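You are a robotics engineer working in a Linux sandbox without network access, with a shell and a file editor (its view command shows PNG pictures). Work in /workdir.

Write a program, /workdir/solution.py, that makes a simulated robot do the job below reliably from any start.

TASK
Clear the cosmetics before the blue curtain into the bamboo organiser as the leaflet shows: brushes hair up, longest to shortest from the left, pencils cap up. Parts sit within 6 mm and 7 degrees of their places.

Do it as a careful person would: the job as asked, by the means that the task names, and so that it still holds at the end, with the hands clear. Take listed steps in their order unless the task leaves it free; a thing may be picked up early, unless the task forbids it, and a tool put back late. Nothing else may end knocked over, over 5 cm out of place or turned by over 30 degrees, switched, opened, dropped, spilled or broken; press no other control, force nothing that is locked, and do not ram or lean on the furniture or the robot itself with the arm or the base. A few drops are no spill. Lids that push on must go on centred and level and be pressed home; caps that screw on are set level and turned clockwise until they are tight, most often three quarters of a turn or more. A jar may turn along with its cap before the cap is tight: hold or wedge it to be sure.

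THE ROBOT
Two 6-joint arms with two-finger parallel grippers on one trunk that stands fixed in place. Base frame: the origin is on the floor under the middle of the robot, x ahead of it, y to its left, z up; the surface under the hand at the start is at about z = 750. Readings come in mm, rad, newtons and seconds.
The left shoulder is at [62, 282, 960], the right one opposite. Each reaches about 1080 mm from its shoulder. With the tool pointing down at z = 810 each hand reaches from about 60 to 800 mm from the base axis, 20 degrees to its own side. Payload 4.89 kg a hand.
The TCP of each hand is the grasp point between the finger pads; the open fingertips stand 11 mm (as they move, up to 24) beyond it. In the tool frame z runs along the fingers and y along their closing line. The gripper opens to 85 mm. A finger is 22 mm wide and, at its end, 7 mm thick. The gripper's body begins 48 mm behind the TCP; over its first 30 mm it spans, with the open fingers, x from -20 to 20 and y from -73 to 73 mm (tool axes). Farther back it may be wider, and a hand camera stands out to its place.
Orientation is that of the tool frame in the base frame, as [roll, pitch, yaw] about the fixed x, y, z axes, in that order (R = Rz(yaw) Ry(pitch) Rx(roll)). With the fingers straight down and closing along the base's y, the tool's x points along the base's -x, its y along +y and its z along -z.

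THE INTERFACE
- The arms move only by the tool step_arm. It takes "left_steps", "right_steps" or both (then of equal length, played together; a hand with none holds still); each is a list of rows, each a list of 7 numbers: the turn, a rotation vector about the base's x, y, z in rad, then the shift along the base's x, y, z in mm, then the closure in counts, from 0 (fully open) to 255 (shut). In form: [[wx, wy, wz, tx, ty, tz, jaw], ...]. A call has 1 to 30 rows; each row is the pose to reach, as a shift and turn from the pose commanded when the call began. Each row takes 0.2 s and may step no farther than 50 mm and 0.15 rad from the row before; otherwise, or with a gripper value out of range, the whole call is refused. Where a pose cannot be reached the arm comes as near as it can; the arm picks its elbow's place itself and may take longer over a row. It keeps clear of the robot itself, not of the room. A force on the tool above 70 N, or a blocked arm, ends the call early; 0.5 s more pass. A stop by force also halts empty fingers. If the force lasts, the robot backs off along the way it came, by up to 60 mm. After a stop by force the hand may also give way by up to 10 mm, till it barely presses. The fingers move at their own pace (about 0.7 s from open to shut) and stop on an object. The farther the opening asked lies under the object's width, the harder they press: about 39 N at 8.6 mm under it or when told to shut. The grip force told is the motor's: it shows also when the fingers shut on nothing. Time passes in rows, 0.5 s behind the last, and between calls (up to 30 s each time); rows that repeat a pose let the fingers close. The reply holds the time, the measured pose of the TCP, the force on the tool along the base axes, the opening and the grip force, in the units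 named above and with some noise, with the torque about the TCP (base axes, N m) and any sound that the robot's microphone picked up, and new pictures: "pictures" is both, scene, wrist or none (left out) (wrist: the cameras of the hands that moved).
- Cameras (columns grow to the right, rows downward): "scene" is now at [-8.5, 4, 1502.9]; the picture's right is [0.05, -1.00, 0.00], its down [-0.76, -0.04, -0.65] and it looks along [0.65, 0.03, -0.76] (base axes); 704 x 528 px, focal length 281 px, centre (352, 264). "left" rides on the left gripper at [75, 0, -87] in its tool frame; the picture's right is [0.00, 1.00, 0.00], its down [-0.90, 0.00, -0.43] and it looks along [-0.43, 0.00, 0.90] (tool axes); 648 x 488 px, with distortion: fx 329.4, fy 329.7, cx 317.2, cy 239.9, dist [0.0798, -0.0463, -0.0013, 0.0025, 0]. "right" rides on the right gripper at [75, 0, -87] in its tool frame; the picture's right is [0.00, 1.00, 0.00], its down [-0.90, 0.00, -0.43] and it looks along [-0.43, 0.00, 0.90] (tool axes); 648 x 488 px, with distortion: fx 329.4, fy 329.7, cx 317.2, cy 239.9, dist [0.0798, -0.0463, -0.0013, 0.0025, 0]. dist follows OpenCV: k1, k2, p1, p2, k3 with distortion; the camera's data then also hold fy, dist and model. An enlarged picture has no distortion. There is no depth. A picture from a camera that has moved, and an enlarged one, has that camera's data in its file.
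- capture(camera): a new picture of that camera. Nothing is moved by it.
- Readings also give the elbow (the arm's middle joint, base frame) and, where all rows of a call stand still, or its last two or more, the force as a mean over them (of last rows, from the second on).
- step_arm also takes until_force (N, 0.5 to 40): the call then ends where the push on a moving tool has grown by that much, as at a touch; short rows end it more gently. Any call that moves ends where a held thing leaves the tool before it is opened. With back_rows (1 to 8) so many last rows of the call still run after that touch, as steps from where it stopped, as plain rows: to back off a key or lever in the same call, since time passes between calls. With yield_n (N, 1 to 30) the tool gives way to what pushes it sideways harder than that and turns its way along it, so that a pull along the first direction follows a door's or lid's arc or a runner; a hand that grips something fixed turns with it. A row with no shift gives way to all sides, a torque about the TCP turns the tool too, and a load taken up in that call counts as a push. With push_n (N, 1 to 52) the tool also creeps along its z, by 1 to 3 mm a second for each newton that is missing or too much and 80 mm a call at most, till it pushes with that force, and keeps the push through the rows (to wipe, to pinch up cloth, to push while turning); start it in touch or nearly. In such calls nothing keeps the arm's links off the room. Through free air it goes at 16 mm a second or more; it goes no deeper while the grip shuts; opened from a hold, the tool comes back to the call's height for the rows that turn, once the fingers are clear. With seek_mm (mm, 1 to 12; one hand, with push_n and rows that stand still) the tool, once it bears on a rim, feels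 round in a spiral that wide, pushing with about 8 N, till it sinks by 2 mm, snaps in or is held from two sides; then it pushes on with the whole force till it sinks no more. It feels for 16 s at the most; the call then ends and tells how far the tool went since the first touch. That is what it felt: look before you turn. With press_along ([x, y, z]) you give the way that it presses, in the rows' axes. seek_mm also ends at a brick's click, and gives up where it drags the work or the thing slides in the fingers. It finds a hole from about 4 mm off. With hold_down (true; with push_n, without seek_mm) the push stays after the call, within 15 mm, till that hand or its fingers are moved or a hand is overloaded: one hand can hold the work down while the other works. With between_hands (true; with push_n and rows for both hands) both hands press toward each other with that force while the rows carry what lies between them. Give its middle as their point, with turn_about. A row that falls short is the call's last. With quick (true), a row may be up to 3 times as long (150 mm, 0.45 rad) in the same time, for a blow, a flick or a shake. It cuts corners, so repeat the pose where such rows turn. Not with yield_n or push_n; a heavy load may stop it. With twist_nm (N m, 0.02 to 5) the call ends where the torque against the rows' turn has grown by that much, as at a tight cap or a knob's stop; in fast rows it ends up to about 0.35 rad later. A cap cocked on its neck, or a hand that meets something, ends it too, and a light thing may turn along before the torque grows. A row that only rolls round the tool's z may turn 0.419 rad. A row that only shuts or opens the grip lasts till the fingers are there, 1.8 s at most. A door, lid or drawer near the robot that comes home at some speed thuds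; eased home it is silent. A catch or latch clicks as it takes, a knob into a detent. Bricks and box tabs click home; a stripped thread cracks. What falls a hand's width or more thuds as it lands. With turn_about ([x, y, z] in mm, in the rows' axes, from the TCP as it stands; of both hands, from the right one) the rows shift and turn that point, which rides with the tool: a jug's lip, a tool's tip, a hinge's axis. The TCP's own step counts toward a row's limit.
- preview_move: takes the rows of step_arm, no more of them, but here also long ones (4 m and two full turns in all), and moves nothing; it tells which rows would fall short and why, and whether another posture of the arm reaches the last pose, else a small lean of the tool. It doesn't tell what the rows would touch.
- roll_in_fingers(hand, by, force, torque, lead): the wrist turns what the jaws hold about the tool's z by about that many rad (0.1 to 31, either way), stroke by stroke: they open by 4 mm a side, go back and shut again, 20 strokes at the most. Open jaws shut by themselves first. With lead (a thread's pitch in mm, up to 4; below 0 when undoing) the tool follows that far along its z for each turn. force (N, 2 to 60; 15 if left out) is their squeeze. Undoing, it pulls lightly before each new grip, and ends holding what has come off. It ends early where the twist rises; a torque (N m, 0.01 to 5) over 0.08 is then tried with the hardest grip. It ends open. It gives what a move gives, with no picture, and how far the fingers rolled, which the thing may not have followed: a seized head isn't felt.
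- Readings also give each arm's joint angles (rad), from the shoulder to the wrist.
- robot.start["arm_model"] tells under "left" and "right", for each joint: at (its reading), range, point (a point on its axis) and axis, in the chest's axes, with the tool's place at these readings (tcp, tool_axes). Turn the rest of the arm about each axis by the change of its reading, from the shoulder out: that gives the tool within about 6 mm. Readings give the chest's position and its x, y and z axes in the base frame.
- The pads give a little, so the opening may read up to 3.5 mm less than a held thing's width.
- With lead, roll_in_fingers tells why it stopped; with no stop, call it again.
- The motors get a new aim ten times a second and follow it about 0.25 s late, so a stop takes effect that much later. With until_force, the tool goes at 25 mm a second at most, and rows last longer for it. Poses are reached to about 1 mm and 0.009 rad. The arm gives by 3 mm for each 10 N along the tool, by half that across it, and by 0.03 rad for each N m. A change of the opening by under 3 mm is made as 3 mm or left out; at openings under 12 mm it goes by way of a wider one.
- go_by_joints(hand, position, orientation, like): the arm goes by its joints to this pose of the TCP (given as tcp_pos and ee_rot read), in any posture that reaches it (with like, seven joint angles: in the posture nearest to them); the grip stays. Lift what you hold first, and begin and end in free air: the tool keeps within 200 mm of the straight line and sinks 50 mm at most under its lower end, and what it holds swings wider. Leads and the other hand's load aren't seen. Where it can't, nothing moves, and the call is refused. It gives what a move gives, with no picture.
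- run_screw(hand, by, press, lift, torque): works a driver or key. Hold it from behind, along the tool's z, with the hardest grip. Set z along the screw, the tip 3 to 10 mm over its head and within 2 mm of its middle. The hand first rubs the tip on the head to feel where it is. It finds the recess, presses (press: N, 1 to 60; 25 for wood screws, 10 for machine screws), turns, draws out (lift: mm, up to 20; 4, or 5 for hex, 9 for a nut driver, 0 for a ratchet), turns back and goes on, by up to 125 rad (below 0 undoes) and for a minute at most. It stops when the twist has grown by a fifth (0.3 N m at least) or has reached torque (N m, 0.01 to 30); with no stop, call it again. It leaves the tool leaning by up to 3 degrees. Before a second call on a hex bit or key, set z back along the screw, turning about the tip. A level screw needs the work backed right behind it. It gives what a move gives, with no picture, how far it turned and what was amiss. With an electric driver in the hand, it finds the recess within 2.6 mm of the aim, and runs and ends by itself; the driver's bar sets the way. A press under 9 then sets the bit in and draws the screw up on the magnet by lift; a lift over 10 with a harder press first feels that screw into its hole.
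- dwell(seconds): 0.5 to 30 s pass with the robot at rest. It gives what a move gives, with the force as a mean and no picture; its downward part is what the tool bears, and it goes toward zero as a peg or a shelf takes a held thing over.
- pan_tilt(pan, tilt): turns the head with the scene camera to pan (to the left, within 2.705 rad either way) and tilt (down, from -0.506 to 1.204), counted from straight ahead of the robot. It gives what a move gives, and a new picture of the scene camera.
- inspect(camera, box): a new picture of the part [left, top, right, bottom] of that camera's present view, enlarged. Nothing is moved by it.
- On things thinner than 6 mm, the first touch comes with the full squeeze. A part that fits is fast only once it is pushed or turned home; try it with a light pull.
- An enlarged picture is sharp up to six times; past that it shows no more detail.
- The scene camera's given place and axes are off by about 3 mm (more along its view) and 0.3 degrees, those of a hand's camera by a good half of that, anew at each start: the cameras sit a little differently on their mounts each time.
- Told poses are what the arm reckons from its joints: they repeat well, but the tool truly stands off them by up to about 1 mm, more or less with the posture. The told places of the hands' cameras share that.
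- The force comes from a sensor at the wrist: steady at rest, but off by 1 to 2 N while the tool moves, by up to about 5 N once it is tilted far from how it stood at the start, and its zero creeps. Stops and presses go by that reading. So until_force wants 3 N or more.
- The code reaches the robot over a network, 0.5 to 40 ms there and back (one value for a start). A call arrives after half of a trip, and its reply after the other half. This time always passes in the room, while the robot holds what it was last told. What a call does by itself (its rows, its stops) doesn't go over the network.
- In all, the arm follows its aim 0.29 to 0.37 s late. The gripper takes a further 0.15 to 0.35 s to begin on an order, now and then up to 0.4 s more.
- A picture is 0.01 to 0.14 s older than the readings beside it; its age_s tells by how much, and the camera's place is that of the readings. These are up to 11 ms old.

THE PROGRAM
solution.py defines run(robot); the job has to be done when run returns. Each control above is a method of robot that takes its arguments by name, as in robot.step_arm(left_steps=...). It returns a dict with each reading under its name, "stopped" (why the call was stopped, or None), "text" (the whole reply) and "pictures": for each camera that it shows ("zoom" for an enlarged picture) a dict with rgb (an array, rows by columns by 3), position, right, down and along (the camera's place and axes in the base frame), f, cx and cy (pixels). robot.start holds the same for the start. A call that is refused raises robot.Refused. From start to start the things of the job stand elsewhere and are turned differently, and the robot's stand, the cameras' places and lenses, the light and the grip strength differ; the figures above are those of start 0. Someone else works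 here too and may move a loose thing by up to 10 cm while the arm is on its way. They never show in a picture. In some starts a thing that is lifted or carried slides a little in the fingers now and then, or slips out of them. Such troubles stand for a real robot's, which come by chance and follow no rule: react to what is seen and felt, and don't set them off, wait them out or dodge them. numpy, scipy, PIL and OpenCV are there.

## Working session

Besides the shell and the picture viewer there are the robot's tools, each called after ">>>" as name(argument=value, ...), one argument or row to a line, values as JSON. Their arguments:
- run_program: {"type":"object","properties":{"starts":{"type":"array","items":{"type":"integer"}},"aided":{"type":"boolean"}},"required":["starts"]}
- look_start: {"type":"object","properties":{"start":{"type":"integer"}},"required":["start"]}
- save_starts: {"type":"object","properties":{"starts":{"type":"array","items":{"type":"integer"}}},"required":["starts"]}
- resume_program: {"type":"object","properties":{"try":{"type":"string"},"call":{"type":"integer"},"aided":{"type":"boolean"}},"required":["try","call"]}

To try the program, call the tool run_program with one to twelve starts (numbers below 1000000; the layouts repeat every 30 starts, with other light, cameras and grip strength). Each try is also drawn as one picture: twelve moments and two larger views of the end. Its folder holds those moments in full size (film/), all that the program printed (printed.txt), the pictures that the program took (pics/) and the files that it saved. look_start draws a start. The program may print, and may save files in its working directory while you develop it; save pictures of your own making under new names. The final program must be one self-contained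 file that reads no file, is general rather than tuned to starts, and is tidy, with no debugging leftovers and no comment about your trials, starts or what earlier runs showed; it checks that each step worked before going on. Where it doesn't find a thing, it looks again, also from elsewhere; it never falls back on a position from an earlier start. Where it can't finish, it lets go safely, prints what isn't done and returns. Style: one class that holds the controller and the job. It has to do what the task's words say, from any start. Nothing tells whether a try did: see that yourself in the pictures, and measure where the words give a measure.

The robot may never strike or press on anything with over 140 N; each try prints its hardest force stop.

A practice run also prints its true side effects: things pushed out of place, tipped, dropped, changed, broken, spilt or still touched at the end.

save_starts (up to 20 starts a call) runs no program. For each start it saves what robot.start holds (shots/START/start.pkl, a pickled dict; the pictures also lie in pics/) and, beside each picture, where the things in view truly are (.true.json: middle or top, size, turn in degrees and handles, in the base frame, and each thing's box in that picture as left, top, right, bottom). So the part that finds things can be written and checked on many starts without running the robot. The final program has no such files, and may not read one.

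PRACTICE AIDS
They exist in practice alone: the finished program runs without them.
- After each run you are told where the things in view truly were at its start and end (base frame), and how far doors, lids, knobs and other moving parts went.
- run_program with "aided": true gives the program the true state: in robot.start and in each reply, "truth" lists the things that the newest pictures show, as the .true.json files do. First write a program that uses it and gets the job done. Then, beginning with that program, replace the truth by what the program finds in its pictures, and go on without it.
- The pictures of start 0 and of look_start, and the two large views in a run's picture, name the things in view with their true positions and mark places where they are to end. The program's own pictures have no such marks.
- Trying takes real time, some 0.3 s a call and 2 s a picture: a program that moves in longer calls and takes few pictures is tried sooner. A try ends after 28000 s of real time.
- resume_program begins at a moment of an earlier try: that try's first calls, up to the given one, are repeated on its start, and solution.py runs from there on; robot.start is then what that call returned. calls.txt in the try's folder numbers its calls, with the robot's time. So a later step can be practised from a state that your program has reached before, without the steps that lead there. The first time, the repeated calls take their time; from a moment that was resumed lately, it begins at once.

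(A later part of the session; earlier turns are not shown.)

```bash
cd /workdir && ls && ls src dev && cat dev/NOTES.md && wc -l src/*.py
```

```text
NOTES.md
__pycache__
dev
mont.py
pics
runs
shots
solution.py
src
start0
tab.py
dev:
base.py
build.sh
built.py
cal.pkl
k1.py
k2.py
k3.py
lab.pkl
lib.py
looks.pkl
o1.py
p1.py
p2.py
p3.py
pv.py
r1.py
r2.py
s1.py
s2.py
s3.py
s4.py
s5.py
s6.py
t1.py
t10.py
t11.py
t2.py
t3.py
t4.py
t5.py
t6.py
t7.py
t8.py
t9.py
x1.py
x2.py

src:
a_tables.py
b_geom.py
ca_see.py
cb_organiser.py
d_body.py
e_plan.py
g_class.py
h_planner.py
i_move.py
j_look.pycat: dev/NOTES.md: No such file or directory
```

```bash
cd /workdir && cat src/a_tables.py src/b_geom.py
```

```text
"""Sorts the cosmetics into the bamboo organiser.

The head camera finds the things, the hand cameras measure them before each grip. The left hand
sets everything into its hole; what it cannot take directly is first laid out in front of it.
Lengths are in mm, angles in rad. A pose is a 4 x 4 matrix; a thing's own z runs from its foot
to its top (hair, cap or lid).
"""
import itertools
from types import SimpleNamespace

import cv2
import numpy as np
from scipy.optimize import least_squares
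from scipy.spatial.transform import Rotation

TABLE = 750.0
FLOOR = 755.5  # bottom of the organiser's holes
UP = np.array([0.0, 0.0, 1.0])
SIDES = ('left', 'right')
OTHER = {'left': 'right', 'right': 'left'}
PARKED = {'left': (400, 540, 1120), 'right': (400, -560, 1100)}
CRUISE = 1000.0  # an empty hand travels above everything that may stand on the table
LIKELY = 0.33  # least quality of a find
PRESENT = 0.36  # least outline score of a thing that is where it was expected
GOOD_GRIP = 2.5  # merit at which a search for something better ends

# The organiser's steps: two corners, from its middle, and the height of the top.
TIERS = (((-100, -170), (2, 170), 768), ((2, -170), (52, 24), 796),
         ((2, 24), (100, 170), 790), ((52, -170), (100, 24), 816))

# Where the hands stand to measure the organiser: place from its middle, yaw and tilt.
LEFT_STANDS = (((-10, -50, 990), 1.1, 0.0), ((-20, 0, 990), 0.0, 0.0),
               ((-35, -60, 920), 0.0, 0.7), ((-20, 20, 990), -1.1, 0.0))
RIGHT_STANDS = (((0, -210, 1000), 1.5, 0.45), ((-110, -190, 1000), 0.8, 0.45))

# Corners of the room above the table that the head camera searches, from the organiser's middle.
TABLE_SPAN = ((-128, -170, 750), (200, -170, 800), (-128, -830, 750), (190, -830, 920))

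# The things in the leaflet's order. parts: (upper end, lower radius, upper radius, tint) from
# the foot up. hole: (x, y, rim height, radius) from the organiser's middle. rest: height of the
# axis at foot and top when lying. grip: the stretch that may be held. turns: how many equal
# turns about its axis fit the leaflet, where the leaflet shows one.
THINGS = {
    'powder brush': dict(
        parts=[(90, 2.8, 6.3, 'mint'), (121, 6.3, 6.1, 'mint'), (161, 6.4, 6.4, 'teal'),
               (184, 8.5, 10.0, 'tan')],
        hole=(77, 4, 816, 7.8), rest=(2.8, 11.4), grip=(90, 140)),
    'eyeliner brush': dict(
        parts=[(90, 1.3, 2.9, 'black'), (130, 2.9, 2.8, 'black'), (161, 2.8, 2.4, 'metal'),
               (172, 2.0, 1.5, None)],
        hole=(77, -27, 816, 4.6), rest=(1.5, 3.8), grip=(78, 135)),
    'eyebrow brush': dict(
        parts=[(120, 5.6, 5.6, 'blue'), (160, 5.2, 3.2, 'blue'), (169, 3.0, 3.0, None)],
        hole=(77, -58, 816, 7.2), rest=(5.6, 5.6), grip=(78, 112)),
    'blush brush': dict(
        parts=[(92, 6.3, 7.0, 'white'), (131, 7.3, 7.5, 'plum'), (163, 9.5, 10.5, 'black')],
        hole=(77, -89, 816, 8.5), rest=(6.3, 7.7), grip=(78, 112)),
    'lip brush': dict(
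        parts=[(72, 1.8, 3.7, 'black'), (101, 3.7, 3.5, 'black'), (140, 3.5, 3.5, 'metal'),
               (151, 3.0, 2.5, None)],
        hole=(77, -120, 816, 5.3), rest=(3.0, 3.8), grip=(76, 122)),
    'eyeshadow brush': dict(
        parts=[(56, 2.2, 4.9, 'black'), (77, 4.9, 4.7, 'black'), (122, 4.8, 4.8, 'metal'),
               (131, 4.5, 4.0, None)],
        hole=(77, -151, 816, 6.5), rest=(4.8, 4.8), grip=(76, 104)),
    'lip balm': dict(
        parts=[(44.5, 7.0, 7.0, 'mint'), (78, 7.0, 7.0, 'mint')], square=True,
        hole=(26, -5, 796, 9.4), rest=(7.0, 7.0), grip=(56, 64), seam=44.5, turns=4),
    'eyeliner pen': dict(
        parts=[(104, 4.2, 4.2, 'black')],
        hole=(26, -55, 796, 5.8), rest=(4.2, 4.2), grip=(56, 84), seam=73),
    'eyebrow pencil': dict(
        parts=[(82, 4.7, 4.7, 'plum')],
        hole=(26, -115, 796, 6.5), rest=(4.7, 4.7), grip=(56, 68), seam=57.5),
    'lip liner': dict(
        parts=[(89, 4.2, 4.2, 'metal')],
        hole=(26, -138, 796, 6.5), rest=(4.2, 4.2), grip=(56, 72), seam=62.5),
    'toner bottle': dict(
        parts=[(130, 24.5, 24.5, 'sky'), (170, 25.3, 25.3, 'sky')],
        hole=(52, 134, 790, 26.2), grip=(96, 116)),
    'lotion pump bottle': dict(
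        parts=[(116, 25.0, 25.0, 'sky'), (143, 17.0, 17.0, 'sky'), (152, 4.5, 4.5, None),
               (165, 10.0, 10.0, 'white')],
        hole=(52, 64, 790, 26.6), grip=(88, 104), nozzle=(36, 159.3), turns=1),
    'face cream jar': dict(
        parts=[(31, 35.0, 35.0, 'lilac'), (48, 36.3, 36.3, None)],
        hole=(-50, 122, 768, 36.5), grip=(40, 44)),
    'cleansing balm jar': dict(
        parts=[(24, 32.0, 32.0, 'teal'), (35, 37.7, 37.4, 'aqua'), (43, 37.4, 33.0, 'aqua'),
               (49, 33.0, 16.0, 'aqua')], lobes=0.037,
        hole=(-50, 30, 768, 33.5), grip=(36, 40)),
    'face powder jar': dict(
        parts=[(29.5, 31.0, 31.0, 'white'), (46.5, 30.5, 30.5, 'white')],
        hole=(-50, -56.5, 768, 32.5), grip=(37, 41)),
    'foundation bottle': dict(
        parts=[(40, 17.0, 17.0, None), (64, 11.3, 11.3, None)], square=True,
        looks=[(6, 16.5, 16.5, None), (36, 13.0, 13.0, 'tan'), (40, 9.0, 9.0, None),
               (64, 11.3, 11.3, None)],
        hole=(-50, -132.5, 768, 25.0), grip=(42, 46), turns=1),
}

# Colours as ranges of (brightness, red, blue, purple), in log units against the bare table.
# Black is told by its contrast with what lies around it.
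ANY = (-9, 9)
TINTS = {
    'metal': ((0.45, 9), (-0.25, 9), (-0.12, 9), (-0.05, 9)),
    'plum': ((-0.4, 0.85), (-0.1, 9), (-0.05, 9), (0.13, 9)),
    'white': ((0.85, 9), (-0.12, 0.06), (-0.1, 0.1), ANY),
    'lilac': ((0.5, 9), (-0.1, 0.06), (0.06, 0.25), ANY),
    'tan': ((0.0, 9), (0.02, 9), (-9, -0.11), ANY),
    'mint': ((0.75, 9), (-0.32, -0.17), (-0.16, 0.01), ANY),
    'teal': ((0.0, 1.2), (-9, -0.38), (-0.2, 0.18), ANY),
    'aqua': ((0.65, 9), (-0.8, -0.36), (-0.1, 0.22), ANY),
    'sky': ((0.55, 9), (-0.52, -0.26), (0.12, 0.3), ANY),
    'blue': ((0.0, 9), (-9, -0.6), (0.28, 9), ANY),
}

# The order of searching: plain things first, so that they can be masked; look-alikes together.
SEARCH_ORDER = (
    ('toner bottle', 'lotion pump bottle'),
    ('face cream jar', 'cleansing balm jar', 'face powder jar', 'foundation bottle'),
    ('powder brush', 'eyebrow brush', 'blush brush', 'lip balm'),
    ('eyeliner brush', 'lip brush', 'eyeshadow brush', 'eyebrow pencil', 'lip liner'),
    ('eyeliner pen',),
)


# ---------------------------------------------------------------- geometry

def unit(v):
    return v / np.maximum(np.linalg.norm(v, axis=-1, keepdims=True), 1e-9)


def wrap(angle):
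    return (angle + np.pi) % (2 * np.pi) - np.pi


def pose(place=(0, 0, 0), turn=(0, 0, 0)):
    """The pose with this origin, turned by this rotation vector."""
    matrix = np.eye(4)
    matrix[:3, :3] = cv2.Rodrigues(np.array(turn, float))[0]
    matrix[:3, 3] = place
    return matrix


def spin(angle):
    return pose(turn=(0, 0, angle))


def flat_poses(rows):
    """Poses for rows of x, y and yaw."""
    poses = np.tile(np.eye(4), (len(rows), 1, 1))
    poses[:, :3, :3] = Rotation.from_rotvec(rows[:, 2:] * UP).as_matrix()
    poses[:, :2, 3] = rows[:, :2]
    return poses


def shifted(matrix, by):
    moved = matrix.copy()
    moved[..., :3, 3] += by
    return moved


def carry(matrix, points):
    """Points given in the frame of one or many poses, in the outer frame."""
    return np.asarray(points) @ np.swapaxes(matrix[..., :3, :3], -1, -2) + (
        matrix[..., None, :3, 3] if np.ndim(points) > 1 else matrix[..., :3, 3])


def tool_pose(place, yaw, tilt=0.0):
    """Fingers down, then tilted toward the yaw's direction; the camera rides behind."""
    return pose(place, (0, 0, yaw)) @ pose(turn=(0, np.pi - tilt, 0))


def radius_at(thing, s):
    ends = [0] + [part[0] for part in thing.parts]
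    knots = np.ravel([(low + 0.01, high) for low, high in zip(ends, ends[1:])])
    return np.interp(s, knots, np.ravel([part[1:3] for part in thing.parts]))


def resting_pose(thing, x, y, yaw):
    """The pose of a thing that lies or stands on the table with its middle at x, y."""
    if not thing.lies:
        return pose((x, y, TABLE), (0, 0, yaw))
    foot, top = thing.rest
    lean = np.pi / 2 - np.arcsin((top - foot) / thing.length)
    return (pose((x, y, TABLE + (foot + top) / 2), (0, 0, yaw)) @ pose(turn=(0, lean, 0))
            @ pose((0, 0, -thing.length / 2)))


def middle(thing, at=None):
    return carry(thing.pose if at is None else at, (0, 0, thing.length / 2))


def heading(thing):
    """The yaw of a resting thing."""
    way = thing.pose[:3, 2 if thing.lies else 0]
    return np.arctan2(way[1], way[0])
```

```bash
cd /workdir && cat src/ca_see.py
```

```text
# ---------------------------------------------------------------- pictures

def project(view, points):
    """Pixel positions (array indices) of points in the base frame."""
    local = (points - view.eye) @ view.axes
    depth = np.maximum(local[..., 2], 1.0)
    x, y = local[..., 0] / depth, local[..., 1] / depth
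    k1, k2, p1, p2, k3 = view.dist
    r = np.minimum(x * x + y * y, 2.0)
    gain = 1 + r * (k1 + r * (k2 + r * k3))
    u = x * gain + 2 * p1 * x * y + p2 * (r + 2 * x * x)
    v = y * gain + 2 * p2 * x * y + p1 * (r + 2 * y * y)
    return np.stack([u * view.fx + view.cx - 0.5, v * view.fy + view.cy - 0.5], -1)


def sample(image, pixels):
    """The image's values at these pixel positions, zero outside it."""
    flat = pixels.reshape(-1, 2).astype(np.float32)
    padded = np.concatenate([flat, np.zeros((-len(flat) % 1024, 2), np.float32)])
    values = cv2.remap(image, padded.reshape(-1, 1024, 2), None, cv2.INTER_LINEAR)
    return values.reshape(len(padded), -1)[:len(flat)].reshape(pixels.shape[:-1] + image.shape[2:])


def make_view(picture):
    """A picture with its camera, its edges, and a mask of what is not hidden."""
    rgb = picture['rgb'].astype(np.float32)
    log = np.log(cv2.GaussianBlur(rgb, (0, 0), 0.8) + 12)
    gx, gy = (cv2.Sobel(log, -1, *order) / 8 for order in ((1, 0), (0, 1)))
    return SimpleNamespace(
        eye=np.array(picture['position']),
        axes=np.column_stack([picture['right'], picture['down'], picture['along']]),
        fx=picture['f'], fy=picture.get('fy') or picture['f'], cx=picture['cx'], cy=picture['cy'],
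        dist=np.zeros(5) if picture.get('dist') is None else picture['dist'],
        log=log, free=np.ones(rgb.shape[:2], np.float32),
        edges=np.dstack([(gx * gx).mean(2), (gx * gy).mean(2), (gy * gy).mean(2)]))


def remounted(view, mount):
    """The view with its camera shifted and turned in its own axes."""
    return SimpleNamespace(**vars(view) | dict(
        eye=view.eye + view.axes @ mount[:3], axes=view.axes @ pose(turn=mount[3:])[:3, :3]))


def hide(view, points):
    """Marks the part of the picture that something with these corners covers."""
    if ((points - view.eye) @ view.axes[:, 2] > 5).any():
        pixels = np.clip(project(view, points), -4000, 4000).astype(np.int32)
        hull = cv2.convexHull(pixels)
        cv2.fillConvexPoly(view.free, hull, 0)
        cv2.polylines(view.free, [hull], True, 0, 3)


def hide_thing(view, thing, at):
    hide(view, carry(at, thing.mesh[0][:, ::4].reshape(-1, 3)))


def hide_organiser(view, site):
    for low, high, top in TIERS:
        hide(view, carry(site, list(itertools.product(*zip((*low, TABLE), (*high, top))))))


def hide_hand(view, tool, gap):
    balls = placed_balls(tool[None], hand_balls(gap))[0]
    depths = (balls[:, :3] - view.eye) @ view.axes[:, 2]
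    for pixel, depth, radius in zip(project(view, balls[:, :3]), depths, balls[:, 3]):
        if depth > 45:
            cv2.circle(view.free, (int(pixel[0]), int(pixel[1])), int(view.fx * radius / depth) + 2, 0, -1)


def section(thing, radius):
    """The outline of a thing's cross-section where it has this radius."""
    angles = np.linspace(0, 2 * np.pi, 48, endpoint=False)
    ring = np.column_stack([np.cos(angles), np.sin(angles)])
    if thing.square and radius > 0.7 * thing.parts[0][1]:
        ring /= (ring ** 8).sum(1, keepdims=True) ** (1 / 8)
    if radius != thing.parts[0][1]:
        ring *= 1 + thing.lobes * np.cos(3 * angles)[:, None]
    return radius * ring


def mesh(thing):
    """A thing's visible surface as rings of points, and which of the rings show as lines."""
    knots, tints, low = [(0.0, 0.0)], [], 0.0
    for high, r_low, r_high, tint in thing.looks:
        for knot in (low, r_low), (high, r_high):
            if knot != knots[-1]:
                knots.append(knot)
                tints.append(tint)
        low = high
    knots.append((low, 0.0))
    tints.append(tints[-1])
    ways = unit(np.diff(knots, axis=0))
    lines = ((ways[1:] * ways[:-1]).sum(1) < 0.6) | (np.array(tints[1:]) != np.array(tints[:-1]))
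    return np.array([np.column_stack([section(thing, r), np.full(48, s)]) for s, r in knots]), lines


def outline(thing, eye):
    """The edges that a thing shows to an eye in its own frame: middles and vectors."""
    rings, lines = thing.mesh
    onward = np.roll(rings, -1, 1)
    normals = np.cross(onward[:-1] - rings[1:], onward[1:] - rings[:-1])
    faces = (normals * (eye - rings[1:])).sum(-1) > 0
    across = (faces[1:] != faces[:-1]) | (faces[1:] & lines[:, None])
    pieces = [np.stack([rings[1:-1], onward[1:-1]], 2)[across][::2 if thing.lies else 1]]
    for k, j in zip(*np.nonzero(faces != np.roll(faces, 1, 1))):
        count = int(np.linalg.norm(rings[k + 1, j] - rings[k, j]) / 4) + 2
        line = np.linspace(rings[k, j], rings[k + 1, j], count)
        pieces.append(np.stack([line[:-1], line[1:]], 1))
    pieces = np.concatenate(pieces)
    points = pieces.mean(1)
    seen = np.ones(len(points), bool)
    for ring in rings[1:-1]:
        share = (ring[0, 2] - points[:, 2]) / (eye[2] - points[:, 2] + 1e-6)
        crossing = points[:, :2] + share[:, None] * (eye[:2] - points[:, :2])
        inner = np.linalg.norm(ring[:, :2], axis=1).min()
        seen &= (share < 1e-3) | (share > 1) | (np.linalg.norm(crossing, axis=1) > inner - 0.3)
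    return points[seen], (pieces[:, 1] - pieces[:, 0])[seen]


def edge_scores(view, thing, poses):
    """For each pose, how well the thing's outline lies on edges (0 to 1); the share in view."""
    centre = poses[len(poses) // 2]
    points, vectors = outline(thing, carry(np.linalg.inv(centre), view.eye))
    along = project(view, carry(centre, points + vectors / 2)) - project(
        view, carry(centre, points - vectors / 2))
    weights = np.linalg.norm(along, axis=1)
    tx, ty = unit(along).T
    pixels = project(view, carry(poses, points))
    edges = sample(view.edges, pixels)
    across = (edges * np.column_stack([ty * ty, -2 * tx * ty, tx * tx])).sum(-1)
    strength = np.sqrt(np.maximum(2 * across - edges[..., 0] - edges[..., 2], 0))
    free = sample(view.free, pixels)
    seen = free[len(poses) // 2] @ weights
    return strength / (strength + 0.06) * free @ weights / max(seen, 1), seen / weights.sum()


def fit_outline(view, thing, pose_of, *stages):
    """Searches the parameters of pose_of (in mm), within the spans of one stage after the other.

    Returns the pose with the best outline, its score and the share of the outline in view.
    """
    reach = np.max(stages, 0).astype(float)
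    best = np.zeros(len(reach))
    step = max(1.3 * np.linalg.norm(middle(thing, pose_of(best[None])[0]) - view.eye) / view.fx, 0.55)
    rounds = [(np.array(spans), step) for spans in stages]
    for spans, step in rounds + [(np.minimum(reach, step), step / 2), (np.minimum(reach, step / 3), step / 6)]:
        axes = [step * np.arange(-count, count + 1) for count in np.ceil(spans / step - 1e-6)]
        trials = best + np.array(list(itertools.product(*axes)))
        scores, share = edge_scores(view, thing, pose_of(trials))
        pick = np.argmax(scores - 0.01 * ((trials / (reach + 1e-6)) ** 2).sum(1))
        best = trials[pick]
    return pose_of(best[None])[0], scores[pick], share


class Thing:
    """One of the cosmetics: its row of THINGS, and what is known of it now."""

    square, lobes, seam, turns, nozzle, rest = False, 0.0, None, 0, None, None

    def __init__(self, name):
        self.name, self.looks = name, THINGS[name]['parts']
        vars(self).update(THINGS[name])
        self.length, self.lies, self.mesh = self.parts[-1][0], self.rest is not None, mesh(self)
        self.pose = None  # where it rests, if that is known
        self.held = None  # its pose in the tool frame while it is carried
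        self.turn_known = False  # whether its cap's end, nozzle or label has been made out
        self.stowed = False
        self.decoys = []  # places where something else was taken for it


def tint_maps(view, grid):
    """For each tint, how well each pixel matches it (0 to 1); grid holds points of the table."""
    red, green, blue = cv2.split(view.log)
    features = np.dstack([(red + green + blue) / 3, red - green, blue - green,
                          red - green + 0.4 * (blue - green)])
    points = grid[::4, ::4].reshape(-1, 3)
    pixels = project(view, points)
    shown = sample(view.free, pixels) > 0.99
    if shown.sum() < 30:
        return None
    features -= np.median(sample(features, pixels[shown]), 0)
    maps, softness = {}, np.array([0.35, 0.09, 0.09, 0.1], np.float32)
    for tint, ranges in TINTS.items():
        low, high = np.array(ranges, np.float32).T
        maps[tint] = (1 - np.maximum(low - features, features - high).clip(0) / softness).clip(0).prod(2)
    per_mm = view.fx / np.median(np.linalg.norm(points[shown] - view.eye, axis=1))
    thin, wide, broad = (2 * int(half * per_mm) + 3 for half in (1.6, 3.5, 16))
    light = cv2.morphologyEx(features[..., 0] * view.free, cv2.MORPH_OPEN, np.ones((thin, thin)))
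    around = cv2.medianBlur((128 + 80 * light.clip(-1.5, 0.3)).astype(np.uint8), broad)
    unshaded = 0.3 + 0.7 * cv2.erode(view.free, np.ones((wide, wide)))
    maps['black'] = (((around.astype(np.float32) - 128) / 80 - light) / 0.45).clip(0, 1) * unshaded
    return maps


def probes(thing):
    """Points on and beside a thing, its x toward the eye, each with a tint and a weight."""
    found, low = [], 0.0

    def slice_at(s, r, tint, weight):
        if thing.lies:
            found.append(((0, 0, s), tint, weight))
        else:
            found.extend(((r * np.cos(a), r * np.sin(a), s), tint, weight / 3) for a in (-1, 0, 1))
        beside = 1.3 * r + 3 if thing.lies else r + 5 + 4 * thing.square
        found.extend(((0, y, s), tint, -weight / (2 if thing.lies else 4)) for y in (beside, -beside))

    for high, r_low, r_high, tint in thing.looks:
        count = max(2, round((high - low) / 8))
        for share in (np.arange(count) + 0.5) / count if tint else ():
            slice_at(low + share * (high - low), r_low + share * (r_high - r_low), tint, 1.0)
        low = high
    first, last = thing.looks[0], thing.looks[-1]
    if thing.lies:
        for beyond in (5, 10):
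            slice_at(-beyond, first[1], first[3], -1.0)
            slice_at(low + beyond, last[2], last[3], -1.0 if last[3] else 0)
    else:
        for a in (-0.7, 0, 0.7):
            way = np.array([np.cos(a), np.sin(a), 0])
            found += [(way * (first[1] + 6), first[3], -0.5), (low * UP - way * (last[2] + 7), last[3], -0.4),
                      (low * UP - way * last[2] * 0.7, last[3], 0.7)]
    groups = {}
    for point, tint, weight in found:
        if tint:
            groups.setdefault(tint, []).append((np.array(point, float), weight))
    return groups


def blend(scores, groups):
    """One score from those of a thing's tints; a thing must show all of them."""
    sizes = {tint: sum(w for point, w in marks if w >= 0.6 or 0.3 < w < 0.4) for tint, marks in groups.items()}
    total = sum(np.sqrt(size) for size in sizes.values())
    return np.exp(sum(np.log(np.clip(scores[tint] / size, 0.1, 1)) * float(np.sqrt(size) / total)
                      for tint, size in sizes.items()))


def search_table(view, maps, thing, grid):
    """The places on a grid of table points (2 mm apart) that look most like the thing."""
    groups = probes(thing)
    rows, columns = grid.shape[:2]
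    best, yaws = np.zeros((rows, columns), np.float32), np.zeros((rows, columns))
    if thing.lies:
        pixels = project(view, grid + UP * np.mean(thing.rest))
        plans = {tint: np.pad(sample(cv2.GaussianBlur(maps[tint] * view.free, (0, 0), 1), pixels), 60)
                 for tint in groups}
        for yaw in np.arange(0, np.pi if thing.seam else 2 * np.pi, 4.0 / thing.length):
            at = resting_pose(thing, 0, 0, yaw)
            scores = {tint: np.zeros_like(best) for tint in groups}
            for tint, marks in groups.items():
                for point, weight in marks:
                    i, j = np.rint(carry(at, point)[:2] / 2).astype(int) + 60
                    scores[tint] += weight * plans[tint][i:i + rows, j:j + columns]
            score = blend(scores, groups)
            score[:int(abs(np.cos(yaw)) * thing.length / 6) + 2] = 0  # it would hang over the edge
            yaws[score > best] = yaw
            best = np.maximum(best, score)
    else:
        toward = unit((view.eye - grid) * (1, 1, 0))
        aside = np.cross(UP, toward)
        seen = {tint: maps[tint] * view.free for tint in groups}
        best = blend({tint: sum(w * sample(seen[tint], project(view, grid + x * toward + y * aside + z * UP))
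                                for (x, y, z), w in marks) for tint, marks in groups.items()}, groups)
    peaks = []
    for _ in range(6):
        i, j = np.unravel_index(best.argmax(), best.shape)
        at = resting_pose(thing, *grid[i, j, :2], yaws[i, j])
        if best[i, j] < 0.25:
            break
        peaks.append((float(best[i, j]), at))
        local = carry(np.linalg.inv(at), grid)
        best[(np.hypot(local[..., 0] * (not thing.lies), local[..., 1]) < (8 if thing.lies else 25))
             & (np.abs(local[..., 2] - thing.length / 2) < thing.length / 2 + 5)] = 0
    return peaks


def fit_resting(view, thing, at, span, any_turn=True):
    """Refines the pose of a thing on the table. Returns it, its score and the share in view."""
    centre, way = middle(thing, at), unit(at[:3, 2 if thing.lies else 0] * (1, 1, 0))
    lever = thing.length / 2 if thing.lies else 3.0 if thing.lobes else 12.0

    def pose_of(rows):
        turns = flat_poses(rows / lever)
        turns[:, :3, 3] = centre + rows[:, :1] * way + rows[:, 1:2] * np.cross(UP, way)
        return turns @ shifted(at, -centre)

    if thing.lies:
        return fit_outline(view, thing, pose_of, (0, span, span), (2.5 * span, 0, 0), (1, 1, 1))
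    if not (thing.lobes or thing.square):
        return fit_outline(view, thing, pose_of, (span, span, 0))
    if not any_turn:
        return fit_outline(view, thing, pose_of, (span, span, 0), (1, 1, 1))
    turn = 1.05 if thing.lobes else 0.8
    return fit_outline(view, thing, pose_of, (span, span, 0), (2.5, 2.5, turn * lever), (1, 1, 1))


def overlap(thing, at, other, other_at):
    """Whether two things at these poses would largely take up the same room."""
    shares = [np.mean(slack(placed_balls(a_at[None], thing_balls(a))[0][:, None],
                            thing_solids(b, b_at, 0)) < -1)
              for a, a_at, b, b_at in ((thing, at, other, other_at), (other, other_at, thing, at))]
    return max(shares) > 0.3


def reversed_pose(thing, at):
    """A lying thing's pose, end for end."""
    return resting_pose(thing, *middle(thing, at)[:2], np.arctan2(-at[1, 2], -at[0, 2]))


def candidates(view, maps, thing, grid):
    """Yields poses at which a picture may show the thing, each with its quality."""
    for match, at in search_table(view, maps, thing, grid):
        if all(np.linalg.norm(middle(thing, at) - decoy) > 12 for decoy in thing.decoys):
            fits = [fit_resting(view, thing, at, 4)]
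            if thing.lies and not thing.seam and len(probes(thing)) == 1:
                fits.append(fit_resting(view, thing, reversed_pose(thing, at), 5))
            at, score, share = max(fits, key=lambda fit: fit[1])
            yield thing, at, np.sqrt(match * min(share + 0.15, 1)) * score


def identify(views, group, grid):
    """The likeliest poses of these things in some pictures, no two on the same spot."""
    tinted, choices = [(view, tint_maps(view, grid)) for view in views], []
    for thing in group:
        found = [one for view, maps in tinted if maps for one in candidates(view, maps, thing, grid)]
        found.sort(key=lambda one: -one[2])
        choices.append([one for one in found[:4] if one[2] > LIKELY] + [None])
    clashes = {(id(a), id(b)) for ones, others in itertools.combinations(choices, 2)
               for a in ones[:-1] for b in others[:-1] if overlap(*a[:2], *b[:2])}
    picks = ([one for one in pick if one] for pick in itertools.product(*choices))
    return max((pick for pick in picks
                if not any((id(a), id(b)) in clashes for a, b in itertools.combinations(pick, 2))),
               key=lambda pick: sum(one[2] - LIKELY for one in pick))


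def cap_evidence(view, thing, at):
    """Above 0 where a pencil's print lies toward this pose's foot and its seam toward the top."""
    toward = unit(carry(np.linalg.inv(at), view.eye) * (1, 1, 0))
    angles = np.linspace(-0.9, 0.9, 19)[:, None]
    arc = thing.parts[0][1] * (np.cos(angles) * toward + np.sin(angles) * np.cross(UP, toward))
    along = np.linspace(0, thing.length, 4 * int(thing.length) + 1)
    strip = sample(view.log, project(view, carry(at, arc[:, None] + along[:, None] * UP))).mean(2)
    strip = cv2.GaussianBlur(strip, (0, 0), 1.2)
    busy = np.abs(np.gradient(strip, axis=1)).mean(0)
    groove = np.median(cv2.blur(strip, (15, 1)) - strip, 0)
    printed, seam = np.abs(along / thing.length - 0.3) < 0.11, np.abs(along - thing.seam) < 2
    print_ratio = np.log(np.median(busy[printed]) / np.median(busy[printed[::-1]]))
    if abs(print_ratio) > 0.5:
        return print_ratio
    return 10 * (groove[seam].max() - groove[seam[::-1]].max())


def nozzle_turn(view, thing, at):
    """The turn about its axis that lays a pump bottle's nozzle on the white streak, or None."""
    reach, height = thing.nozzle
    turns = np.arange(-np.pi, np.pi, 0.01)
    poses = at @ flat_poses(turns[:, None] * UP)
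    lines = [[(x, y, height - 2.5 * (x / reach) ** 3) for x in np.linspace(15, reach - 2, 10)]
             for y in (-1.5, 0, 1.5, -4.5, 4.5)]
    pixels = project(view, carry(poses, np.reshape(lines, (-1, 3)))).reshape(len(turns), 5, -1, 2)
    reds, free = sample(view.log[..., 0], pixels), sample(view.free, pixels) > 0.99
    contrast = np.minimum(reds[:, :3].mean(1)[:, None] - reds[:, 3:], 0.8).mean(1) * free.all(1)
    scores = contrast.mean(1)
    peak = turns[scores.argmax()]
    top = (scores - 0.8 * scores.max()).clip(0) * (np.abs(wrap(turns - peak)) < 0.2)
    return peak + top @ wrap(turns - peak) / top.sum() if scores.max() > 0.3 else None


def turned_right(view, thing, at):
    """A resting thing's pose with its cap, nozzle or front the right way round, or None."""
    if thing.seam:
        evidence = cap_evidence(view, thing, at)
        return None if abs(evidence) < 0.1 else at if evidence > 0 else reversed_pose(thing, at)
    if thing.nozzle:
        turn = nozzle_turn(view, thing, at)
        return None if turn is None else at @ spin(turn)
    if thing.square:
        return at @ spin(-np.pi / 2 * np.round(np.arctan2(at[1, 0], at[0, 0]) / (np.pi / 2)))
    return at
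```

```bash
cd /workdir && cat src/cb_organiser.py src/d_body.py src/e_plan.py
```

```text
# ---------------------------------------------------------------- seeing the organiser

def find_bamboo(view):
    """The organiser's rough pose, from where its colour fills its shape, or None."""
    red, green, blue = cv2.split(view.log)
    wood = ((red - blue > 0.42) & (green - blue > 0.25) & (red > green) & (red > 4.3))
    wood = cv2.GaussianBlur(wood.astype(np.float32), (0, 0), 1)
    inside = np.array([(x, y, top) for low, high, top in TIERS
                       for x in np.linspace(low[0] + 5, high[0] - 5, 3)
                       for y in np.linspace(low[1] + 5, high[1] - 5, 7)])
    around = np.array([(x, y, z) for x, z in ((-110, TABLE), (114, 816)) for y in range(-160, 161, 20)]
                      + [(x, y, TABLE + 20 * (y > 0)) for x in range(-90, 1, 10) for y in (-182, 182)])
    best, spans = np.array([600.0, 300.0, 0.0]), np.array([300, 400, 0.3])
    for counts in (41, 55, 5), (13, 13, 13), (9, 9, 9):
        trials = best + np.array(list(itertools.product(*map(np.linspace, -spans, spans, counts))))
        poses = flat_poses(trials)
        scores = (sample(wood, project(view, carry(poses, inside))).mean(1)
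                  - 0.7 * sample(wood, project(view, carry(poses, around))).mean(1))
        best, spans = trials[scores.argmax()], spans * 2.6 / (np.array(counts) - 1)
    return poses[scores.argmax()] if scores.max() > 0.35 else None


def organiser_edges(eye):
    """Points on the organiser's edges for an eye in its frame, and the way to the lighter side."""
    angles = np.linspace(0, 2 * np.pi, 24, endpoint=False)
    outward = np.column_stack([np.cos(angles), np.sin(angles), 0 * angles])
    holes = [spec['hole'] for spec in THINGS.values() if spec['hole'][2] > TIERS[0][2]]
    points = [(x, y, rim - 1) + radius * outward for x, y, rim, radius in holes]
    ways = [outward] * len(holes)
    for (low, high, top), axis, sign in itertools.product(TIERS, (0, 1), (-1, 1)):
        edge = (low if sign < 0 else high)[axis]
        if sign * edge == (100, 170)[axis]:
            line = np.linspace((*low, top), (*high, top), int(high[1 - axis] - low[1 - axis]) // 6)[1:-1]
            line[:, axis] = edge
            if sign * (eye[axis] - edge) > 0:
                line[:, 2] = TABLE
            points.append(line)
            ways.append(np.tile(-sign * np.eye(3)[axis], (len(line), 1)))
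    return np.concatenate(points), np.concatenate(ways)


def match_edges(view, site, reach):
    """Pairs the organiser's edge points with the steps to light that lie within reach of them."""
    points, ways = organiser_edges(carry(np.linalg.inv(site), view.eye))
    offsets = np.linspace(-reach, reach, 61)
    lines = carry(site, points[:, None] + offsets[:, None] * ways[:, None])
    pixels = project(view, lines)
    run = pixels[:, -1] - pixels[:, 0]
    reds = np.exp(sample(view.log[..., 0], pixels) / 2)
    slopes = np.gradient(reds, offsets, axis=1) / reds.mean(1, keepdims=True)
    slopes /= np.maximum(np.linalg.norm(run, axis=1) / reach / 2, 0.5)[:, None]
    peaks, rows = slopes.argmax(1), np.arange(len(points))
    shown = (sample(view.free, pixels) > 0.99).all(1)
    found = shown & (slopes[rows, peaks] > 0.035) & (peaks > 0) & (peaks < 60)
    tangents = np.cross(UP, ways)
    along = unit(project(view, carry(site, points + tangents)) - project(view, carry(site, points)))
    across = along[:, ::-1] * (1, -1) * (np.linalg.norm(lines[:, 30] - view.eye, axis=1) / view.fx)[:, None]
    return SimpleNamespace(points=points[found], pixels=pixels[rows, peaks][found],
                           across=across[found], shown=shown.sum())


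def fit_organiser(views, site, site_spread, mount_spread, reaches):
    """Fits the organiser's pose and the camera's mount; the spreads tell how far each may be off.

    Returns both, and the least share of the edges in any view that the fit explains.
    """
    spreads = np.r_[site_spread, np.multiply(mount_spread, (1, 1, 1.6, 0.002, 0.002, 0.002)),
                    np.full(3 * len(views), 0.25 * (len(views) > 1))]

    def state(x):
        change = x * spreads
        cameras = [remounted(view, change[4:10] + np.r_[stray, 0, 0, 0])
                   for view, stray in zip(views, change[10:].reshape(-1, 3))]
        return site @ pose(change[:3], change[3] * UP), change[4:10], cameras

    def misses(x):
        at, _, cameras = state(x)
        return [((project(camera, carry(at, match.points)) - match.pixels) * match.across).sum(1)
                for camera, match in zip(cameras, matches)]

    def residuals(x):
        miss = np.concatenate(misses(x))
        return np.r_[1.5 * miss / (1 + (miss / 0.3) ** 2) ** 0.3, x]

    x = np.zeros(len(spreads))
    for reach in reaches:
        at, _, cameras = state(x)
        matches = [match_edges(camera, at, reach) for camera in cameras]
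        x = least_squares(residuals, x, max_nfev=12).x
    support = min((np.abs(miss) < 0.7).sum() / max(match.shown, 30)
                  for miss, match in zip(misses(x), matches))
    return *state(x)[:2], support


def organiser_corners(site):
    return carry(site, [(x, y, top) for low, high, top in TIERS for x, y in itertools.product(*zip(low, high))])


# ---------------------------------------------------------------- the robot's body and the room

def fingertip(gap):
    """How far the fingertips stand beyond the TCP."""
    return np.interp(gap, (20, 35, 50, 70, 85), (24.2, 23.3, 21.0, 16.3, 10.8))


def fill(low, high, radius):
    """Balls (x, y, z, radius) that stand in for a box."""
    rows = []
    for a, b in zip(low, high):
        inset = min(0.85 * radius, (b - a) / 2)
        rows.append(np.linspace(a + inset, b - inset, int((b - a - 2 * inset) / radius / 1.5 + 1.9)))
    return np.array([(*centre, radius) for centre in itertools.product(*rows)])


def hand_balls(gap):
    """The gripper at this opening, in the tool frame."""
    g, tip = gap / 2, fingertip(gap)
    finger = np.concatenate([
        fill((-11, g, tip - 6), (11, g + 7, tip), 2.6),
        fill((-11, g, tip - 37), (11, g + 13, tip - 5), 5),
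        fill((-14, g, tip - 58), (14, g + 30, tip - 37), 9),
        fill((-20, 8, -85), (20, g / 3 + 45, tip - 54), 12),
        fill((-14, 35, -100), (14, g / 8 + 66, -50), 13)])
    return np.concatenate([
        finger, finger * (1, -1, 1, 1), fill((-20, -20, -85), (20, 20, -48), 13),
        [(0, 0, z, 39) for z in (-112, -135, -160)], fill((62, -18, -114), (99, 18, -80), 10),
        fill((35, -15, -140), (80, 15, -105), 14), fill((-55, -18, -118), (-34, 18, -81), 10)])


def shoulder(side):
    return np.array([60.0, 420.0 if side == 'left' else -420.0, 960.0])


def arm_balls(side, tools):
    """The wrist and forearm for each tool pose, and whether the arm reaches it with ease."""
    sign, root = 1 if side == 'left' else -1, shoulder(side)
    x, z = tools[:, :3, 0], tools[:, :3, 2]
    wrist = tools[:, :3, 3] - 242 * z
    flat = wrist[:, :2] - root[:2]
    far = np.maximum(np.linalg.norm(flat, axis=1), 128)
    azimuth = np.arctan2(flat[:, 1], flat[:, 0]) + sign * np.arcsin(127 / far)
    out = np.column_stack([np.cos(azimuth), np.sin(azimuth), 0 * azimuth])
    across = np.cross(UP, out)
    link = unit(np.cross(z, across))
    knee = wrist - 100 * link
    ahead, high = ((knee - root) * out).sum(1), knee[:, 2] - root[2]
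    span = np.hypot(ahead, high)
    bend = np.arccos(np.clip((span ** 2 + 425 ** 2 - 392 ** 2) / (850 * span), -1, 1))
    lift = (np.arctan2(high, ahead) + bend)[:, None]
    elbow = root + 425 * (np.cos(lift) * out + np.sin(lift) * UP)
    fore = root + ahead[:, None] * out + high[:, None] * UP
    easy = ((ahead > 170) & (span < 805) & (np.abs((z * across).sum(1)) < 0.93)
            & ((x * link).sum(1) < np.cos(0.3)))
    centres = [wrist + 60 * z, wrist + 25 * z, wrist - 18 * z, wrist - 50 * link, knee - 18 * link,
               knee + 60 * sign * across, fore + 18 * sign * across]
    centres += [fore + share * (elbow - fore) for share in np.arange(0.12, 1, 0.12)]
    centres = np.stack(centres, 1)
    return np.dstack([centres, np.full(centres.shape[:2], 48.0)]), easy


def thing_balls(thing):
    """A thing's shape in its own frame."""
    balls, low = [], 0.0
    for part in thing.parts:
        high, radius = part[0], max(part[1:3])
        size = min(radius, 9.0, (high - low) / 2)
        ring = section(thing, radius)[::4 if radius > 15 else 6] / radius if radius > size else np.zeros((1, 2))
        for s in np.linspace(low + size, high - size, int((high - low) / size / 1.5) + 1):
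            here = max(radius_at(thing, s), 1.0)
            balls += [(*(point * (here - min(size, here))), s, min(size, here)) for point in ring]
        low = high
    if thing.nozzle:
        balls += [(x, 0, thing.nozzle[1], 5) for x in np.arange(thing.nozzle[0] - 3, 10, -7)]
    return np.array(balls)


def solid(at, low, high, corner=0.0, margin=0.0):
    """A box in a frame, its upright edges rounded, that is to be kept clear by a margin."""
    half = np.subtract(high, low) / 2
    centre = at @ pose(np.add(high, low) / 2)
    return SimpleNamespace(centre=centre[:3, 3], axes=centre[:3, :3], half=half, corner=corner,
                           margin=margin, reach=np.abs(centre[:3, :3]) @ half + margin)


def thing_solids(thing, at, margin=1.0):
    solids, low = [], 0.0
    for part in thing.parts:
        high, r_low, r_high = part[:3]
        cuts = np.linspace(0, 1, 2 + (int(abs(r_high - r_low) / 1.3) if thing.lies else 0))
        for a, b in zip(cuts, cuts[1:]):
            r = max(r_low + (r_high - r_low) * a, r_low + (r_high - r_low) * b)
            corner = 2.5 if thing.square and r_low == thing.parts[0][1] else r
            solids.append(solid(at, (-r, -r, low + (high - low) * a), (r, r, low + (high - low) * b),
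                                corner, margin))
        low = high
    if thing.nozzle:
        reach, high = thing.nozzle
        solids.append(solid(at, (0, -4, high - 7), (reach, 4, high + 5), 0, margin))
    return solids


def organiser_solids(at):
    return [solid(at, (*low, TABLE), (*high, top), 0, 1.5) for low, high, top in TIERS]


def room_solids(at):
    """Table, curtains, shelf and the leaflet's stand, around where the organiser was found."""
    easel = at @ pose((-62, 0, TABLE), (0, 0.523, 0))
    return [solid(at, (-400, -1200, 500), (600, 800, TABLE)),
            solid(at, (215, -1200, 500), (600, 800, 2000)),
            solid(at, (197, -305, 500), (600, -235, 2000)),
            solid(at, (107, -100, 500), (283, 76, 2000), 88),
            solid(at, (140, 40, 500), (600, 800, 2000), 0, 4),
            solid(at, (105, -1200, 500), (600, -858, 2000), 0, 4),
            solid(easel, (0, 180, -50), (200, 600, 305), 0, 4)]


def slack(balls, solids, enough=20.0):
    """For each set of balls, its least distance from the solids beyond their margins."""
    flat = balls.reshape(-1, 4)
    least = np.full(len(flat), enough)
    low = (flat[:, :3] - flat[:, 3:]).T.copy() - enough
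    high = (flat[:, :3] + flat[:, 3:]).T.copy() + enough
    box_low, box_high = low.min(1), high.max(1)
    for s in solids:
        s_low, s_high = s.centre - s.reach, s.centre + s.reach
        if (s_high < box_low).any() or (s_low > box_high).any():
            continue
        near = np.flatnonzero((low[2] < s_high[2]) & (high[0] > s_low[0]) & (low[0] < s_high[0])
                              & (high[1] > s_low[1]) & (low[1] < s_high[1]))
        local = np.abs((flat[near, :3] - s.centre) @ s.axes) - s.half
        plan = local[:, :2] + s.corner
        side = np.hypot(*np.maximum(plan, 0).T) + np.minimum(plan.max(1), 0) - s.corner
        distance = (np.hypot(np.maximum(side, 0), np.maximum(local[:, 2], 0))
                    + np.minimum(np.maximum(side, local[:, 2]), 0))
        least[near] = np.minimum(least[near], distance - flat[near, 3] - s.margin)
    return least.reshape(balls.shape[:2]).min(1)


def placed_balls(poses, balls):
    centres = carry(poses, balls[:, :3])
    return np.dstack([centres, np.broadcast_to(balls[:, 3], centres.shape[:2])])


def clearance(side, tools, gap, solids, load=None, lifts=(0,), enough=20.0):
    """The slack of hand, load and arm at each tool pose and these heights above it."""
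    tools = np.reshape(tools, (-1, 4, 4))
    poses = np.concatenate([shifted(tools, lift * UP) for lift in lifts])
    arm, easy = arm_balls(side, poses)
    easy = easy.reshape(len(lifts), -1).all(0)
    result = np.full(len(tools), -99.0)
    if easy.any():
        keep = np.tile(easy, len(lifts))
        hand = hand_balls(gap) if load is None else np.concatenate([hand_balls(gap), load])
        balls = np.concatenate([placed_balls(poses[keep], hand), arm[keep]], 1)
        result[easy] = slack(balls, solids, enough).reshape(len(lifts), -1).min(0)
    return result


def to_state(tool):
    """A tool pose as x, y, z, yaw, tilt and roll; near the tool's usual poses these are smooth."""
    angles = Rotation.from_matrix(tool[:3, :3] * (-1, 1, -1)).as_euler('ZYX')
    return np.r_[tool[:3, 3], angles * (1, -1, 1)]


def to_tools(states):
    tools = np.tile(np.eye(4), (len(states), 1, 1))
    tools[:, :3, :3] = Rotation.from_euler('ZYX', states[:, 3:] * (1, -1, 1)).as_matrix() * (-1, 1, -1)
    tools[:, :3, 3] = states[:, :3]
    return tools


def trace(states, step, turn):
    """Tool poses along a chain of states, no farther apart than step and turn."""
    legs = []
    for a, b in zip(states, states[1:]):
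        count = max(np.linalg.norm(b[:3] - a[:3]) / step, np.linalg.norm(b[3:] - a[3:]) / turn)
        legs.append(np.linspace(a, b, int(np.ceil(count - 1e-6)) + 1)[1:])
    return to_tools(np.concatenate(legs + [np.array(states[-1:])] * (not sum(map(len, legs)))))


# ---------------------------------------------------------------- grips

def girth(thing):
    """The width between the pads where the thing is held."""
    return 2 * max(max(part[1:3]) for part in thing.parts[:-1 if 'brush' in thing.name else None])


def opening(thing, tight=False):
    spare = (6.5 if tight else 10.0) if girth(thing) < 20 else (9.0 if tight else 14.0)
    return float(np.clip(girth(thing) + spare, 13.0, 85.0))


def grip_options(thing, at, to_stand):
    """Tool poses that hold a resting thing, and a cost for each.

    A lying thing that is to be stood up is taken with the fingers slanting toward its foot, so
    that they still slant downward once it is upright.
    """
    tools, costs = [], []
    low, high = thing.grip
    if thing.lies:
        way = np.arctan2(at[1, 2], at[0, 2])
        if to_stand:
            best = low + 4
            choices = itertools.product(np.arange(low, high + 1, 4), [way], (-0.5, -0.36, -0.66))
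        else:
            best = 0.54 * thing.length
            choices = itertools.product(np.arange(0.26 * thing.length, high + 6, 6),
                                        (way, way + np.pi), (0, -0.3, 0.3))
        for s, yaw, tilt in choices:
            point = carry(at, (0, 0, s))
            depth = min(16, (point[2] - TABLE - 0.7 - 11 * abs(np.sin(tilt))) / np.cos(tilt))
            tools.append(tool_pose(point, yaw, tilt) @ pose((0, 0, depth - fingertip(girth(thing)))))
            costs.append(0.06 * abs(s - best) + 5 * abs(tilt + 0.5 * to_stand))
    else:
        tall = thing.length > 100
        way = np.arctan2(at[1, 0], at[0, 0])
        yaws = way + np.arange(0, 2 * np.pi, np.pi / (2 if thing.square else 18))
        tilts = (1.05, 1.25) if tall else (0, 0.25, 0.5, 0.75, -0.25)
        for s, yaw, tilt in itertools.product((low, high), yaws, tilts):
            tools.append(tool_pose(carry(at, (0, 0, s)), yaw, tilt) @ pose((0, 0, -6 * tall)))
            costs.append(0.05 * (s - low) + 3 * abs(tilt - tilts[0]) + 0.6 * abs(wrap(yaw)))
    return np.array(tools), np.array(costs)
```

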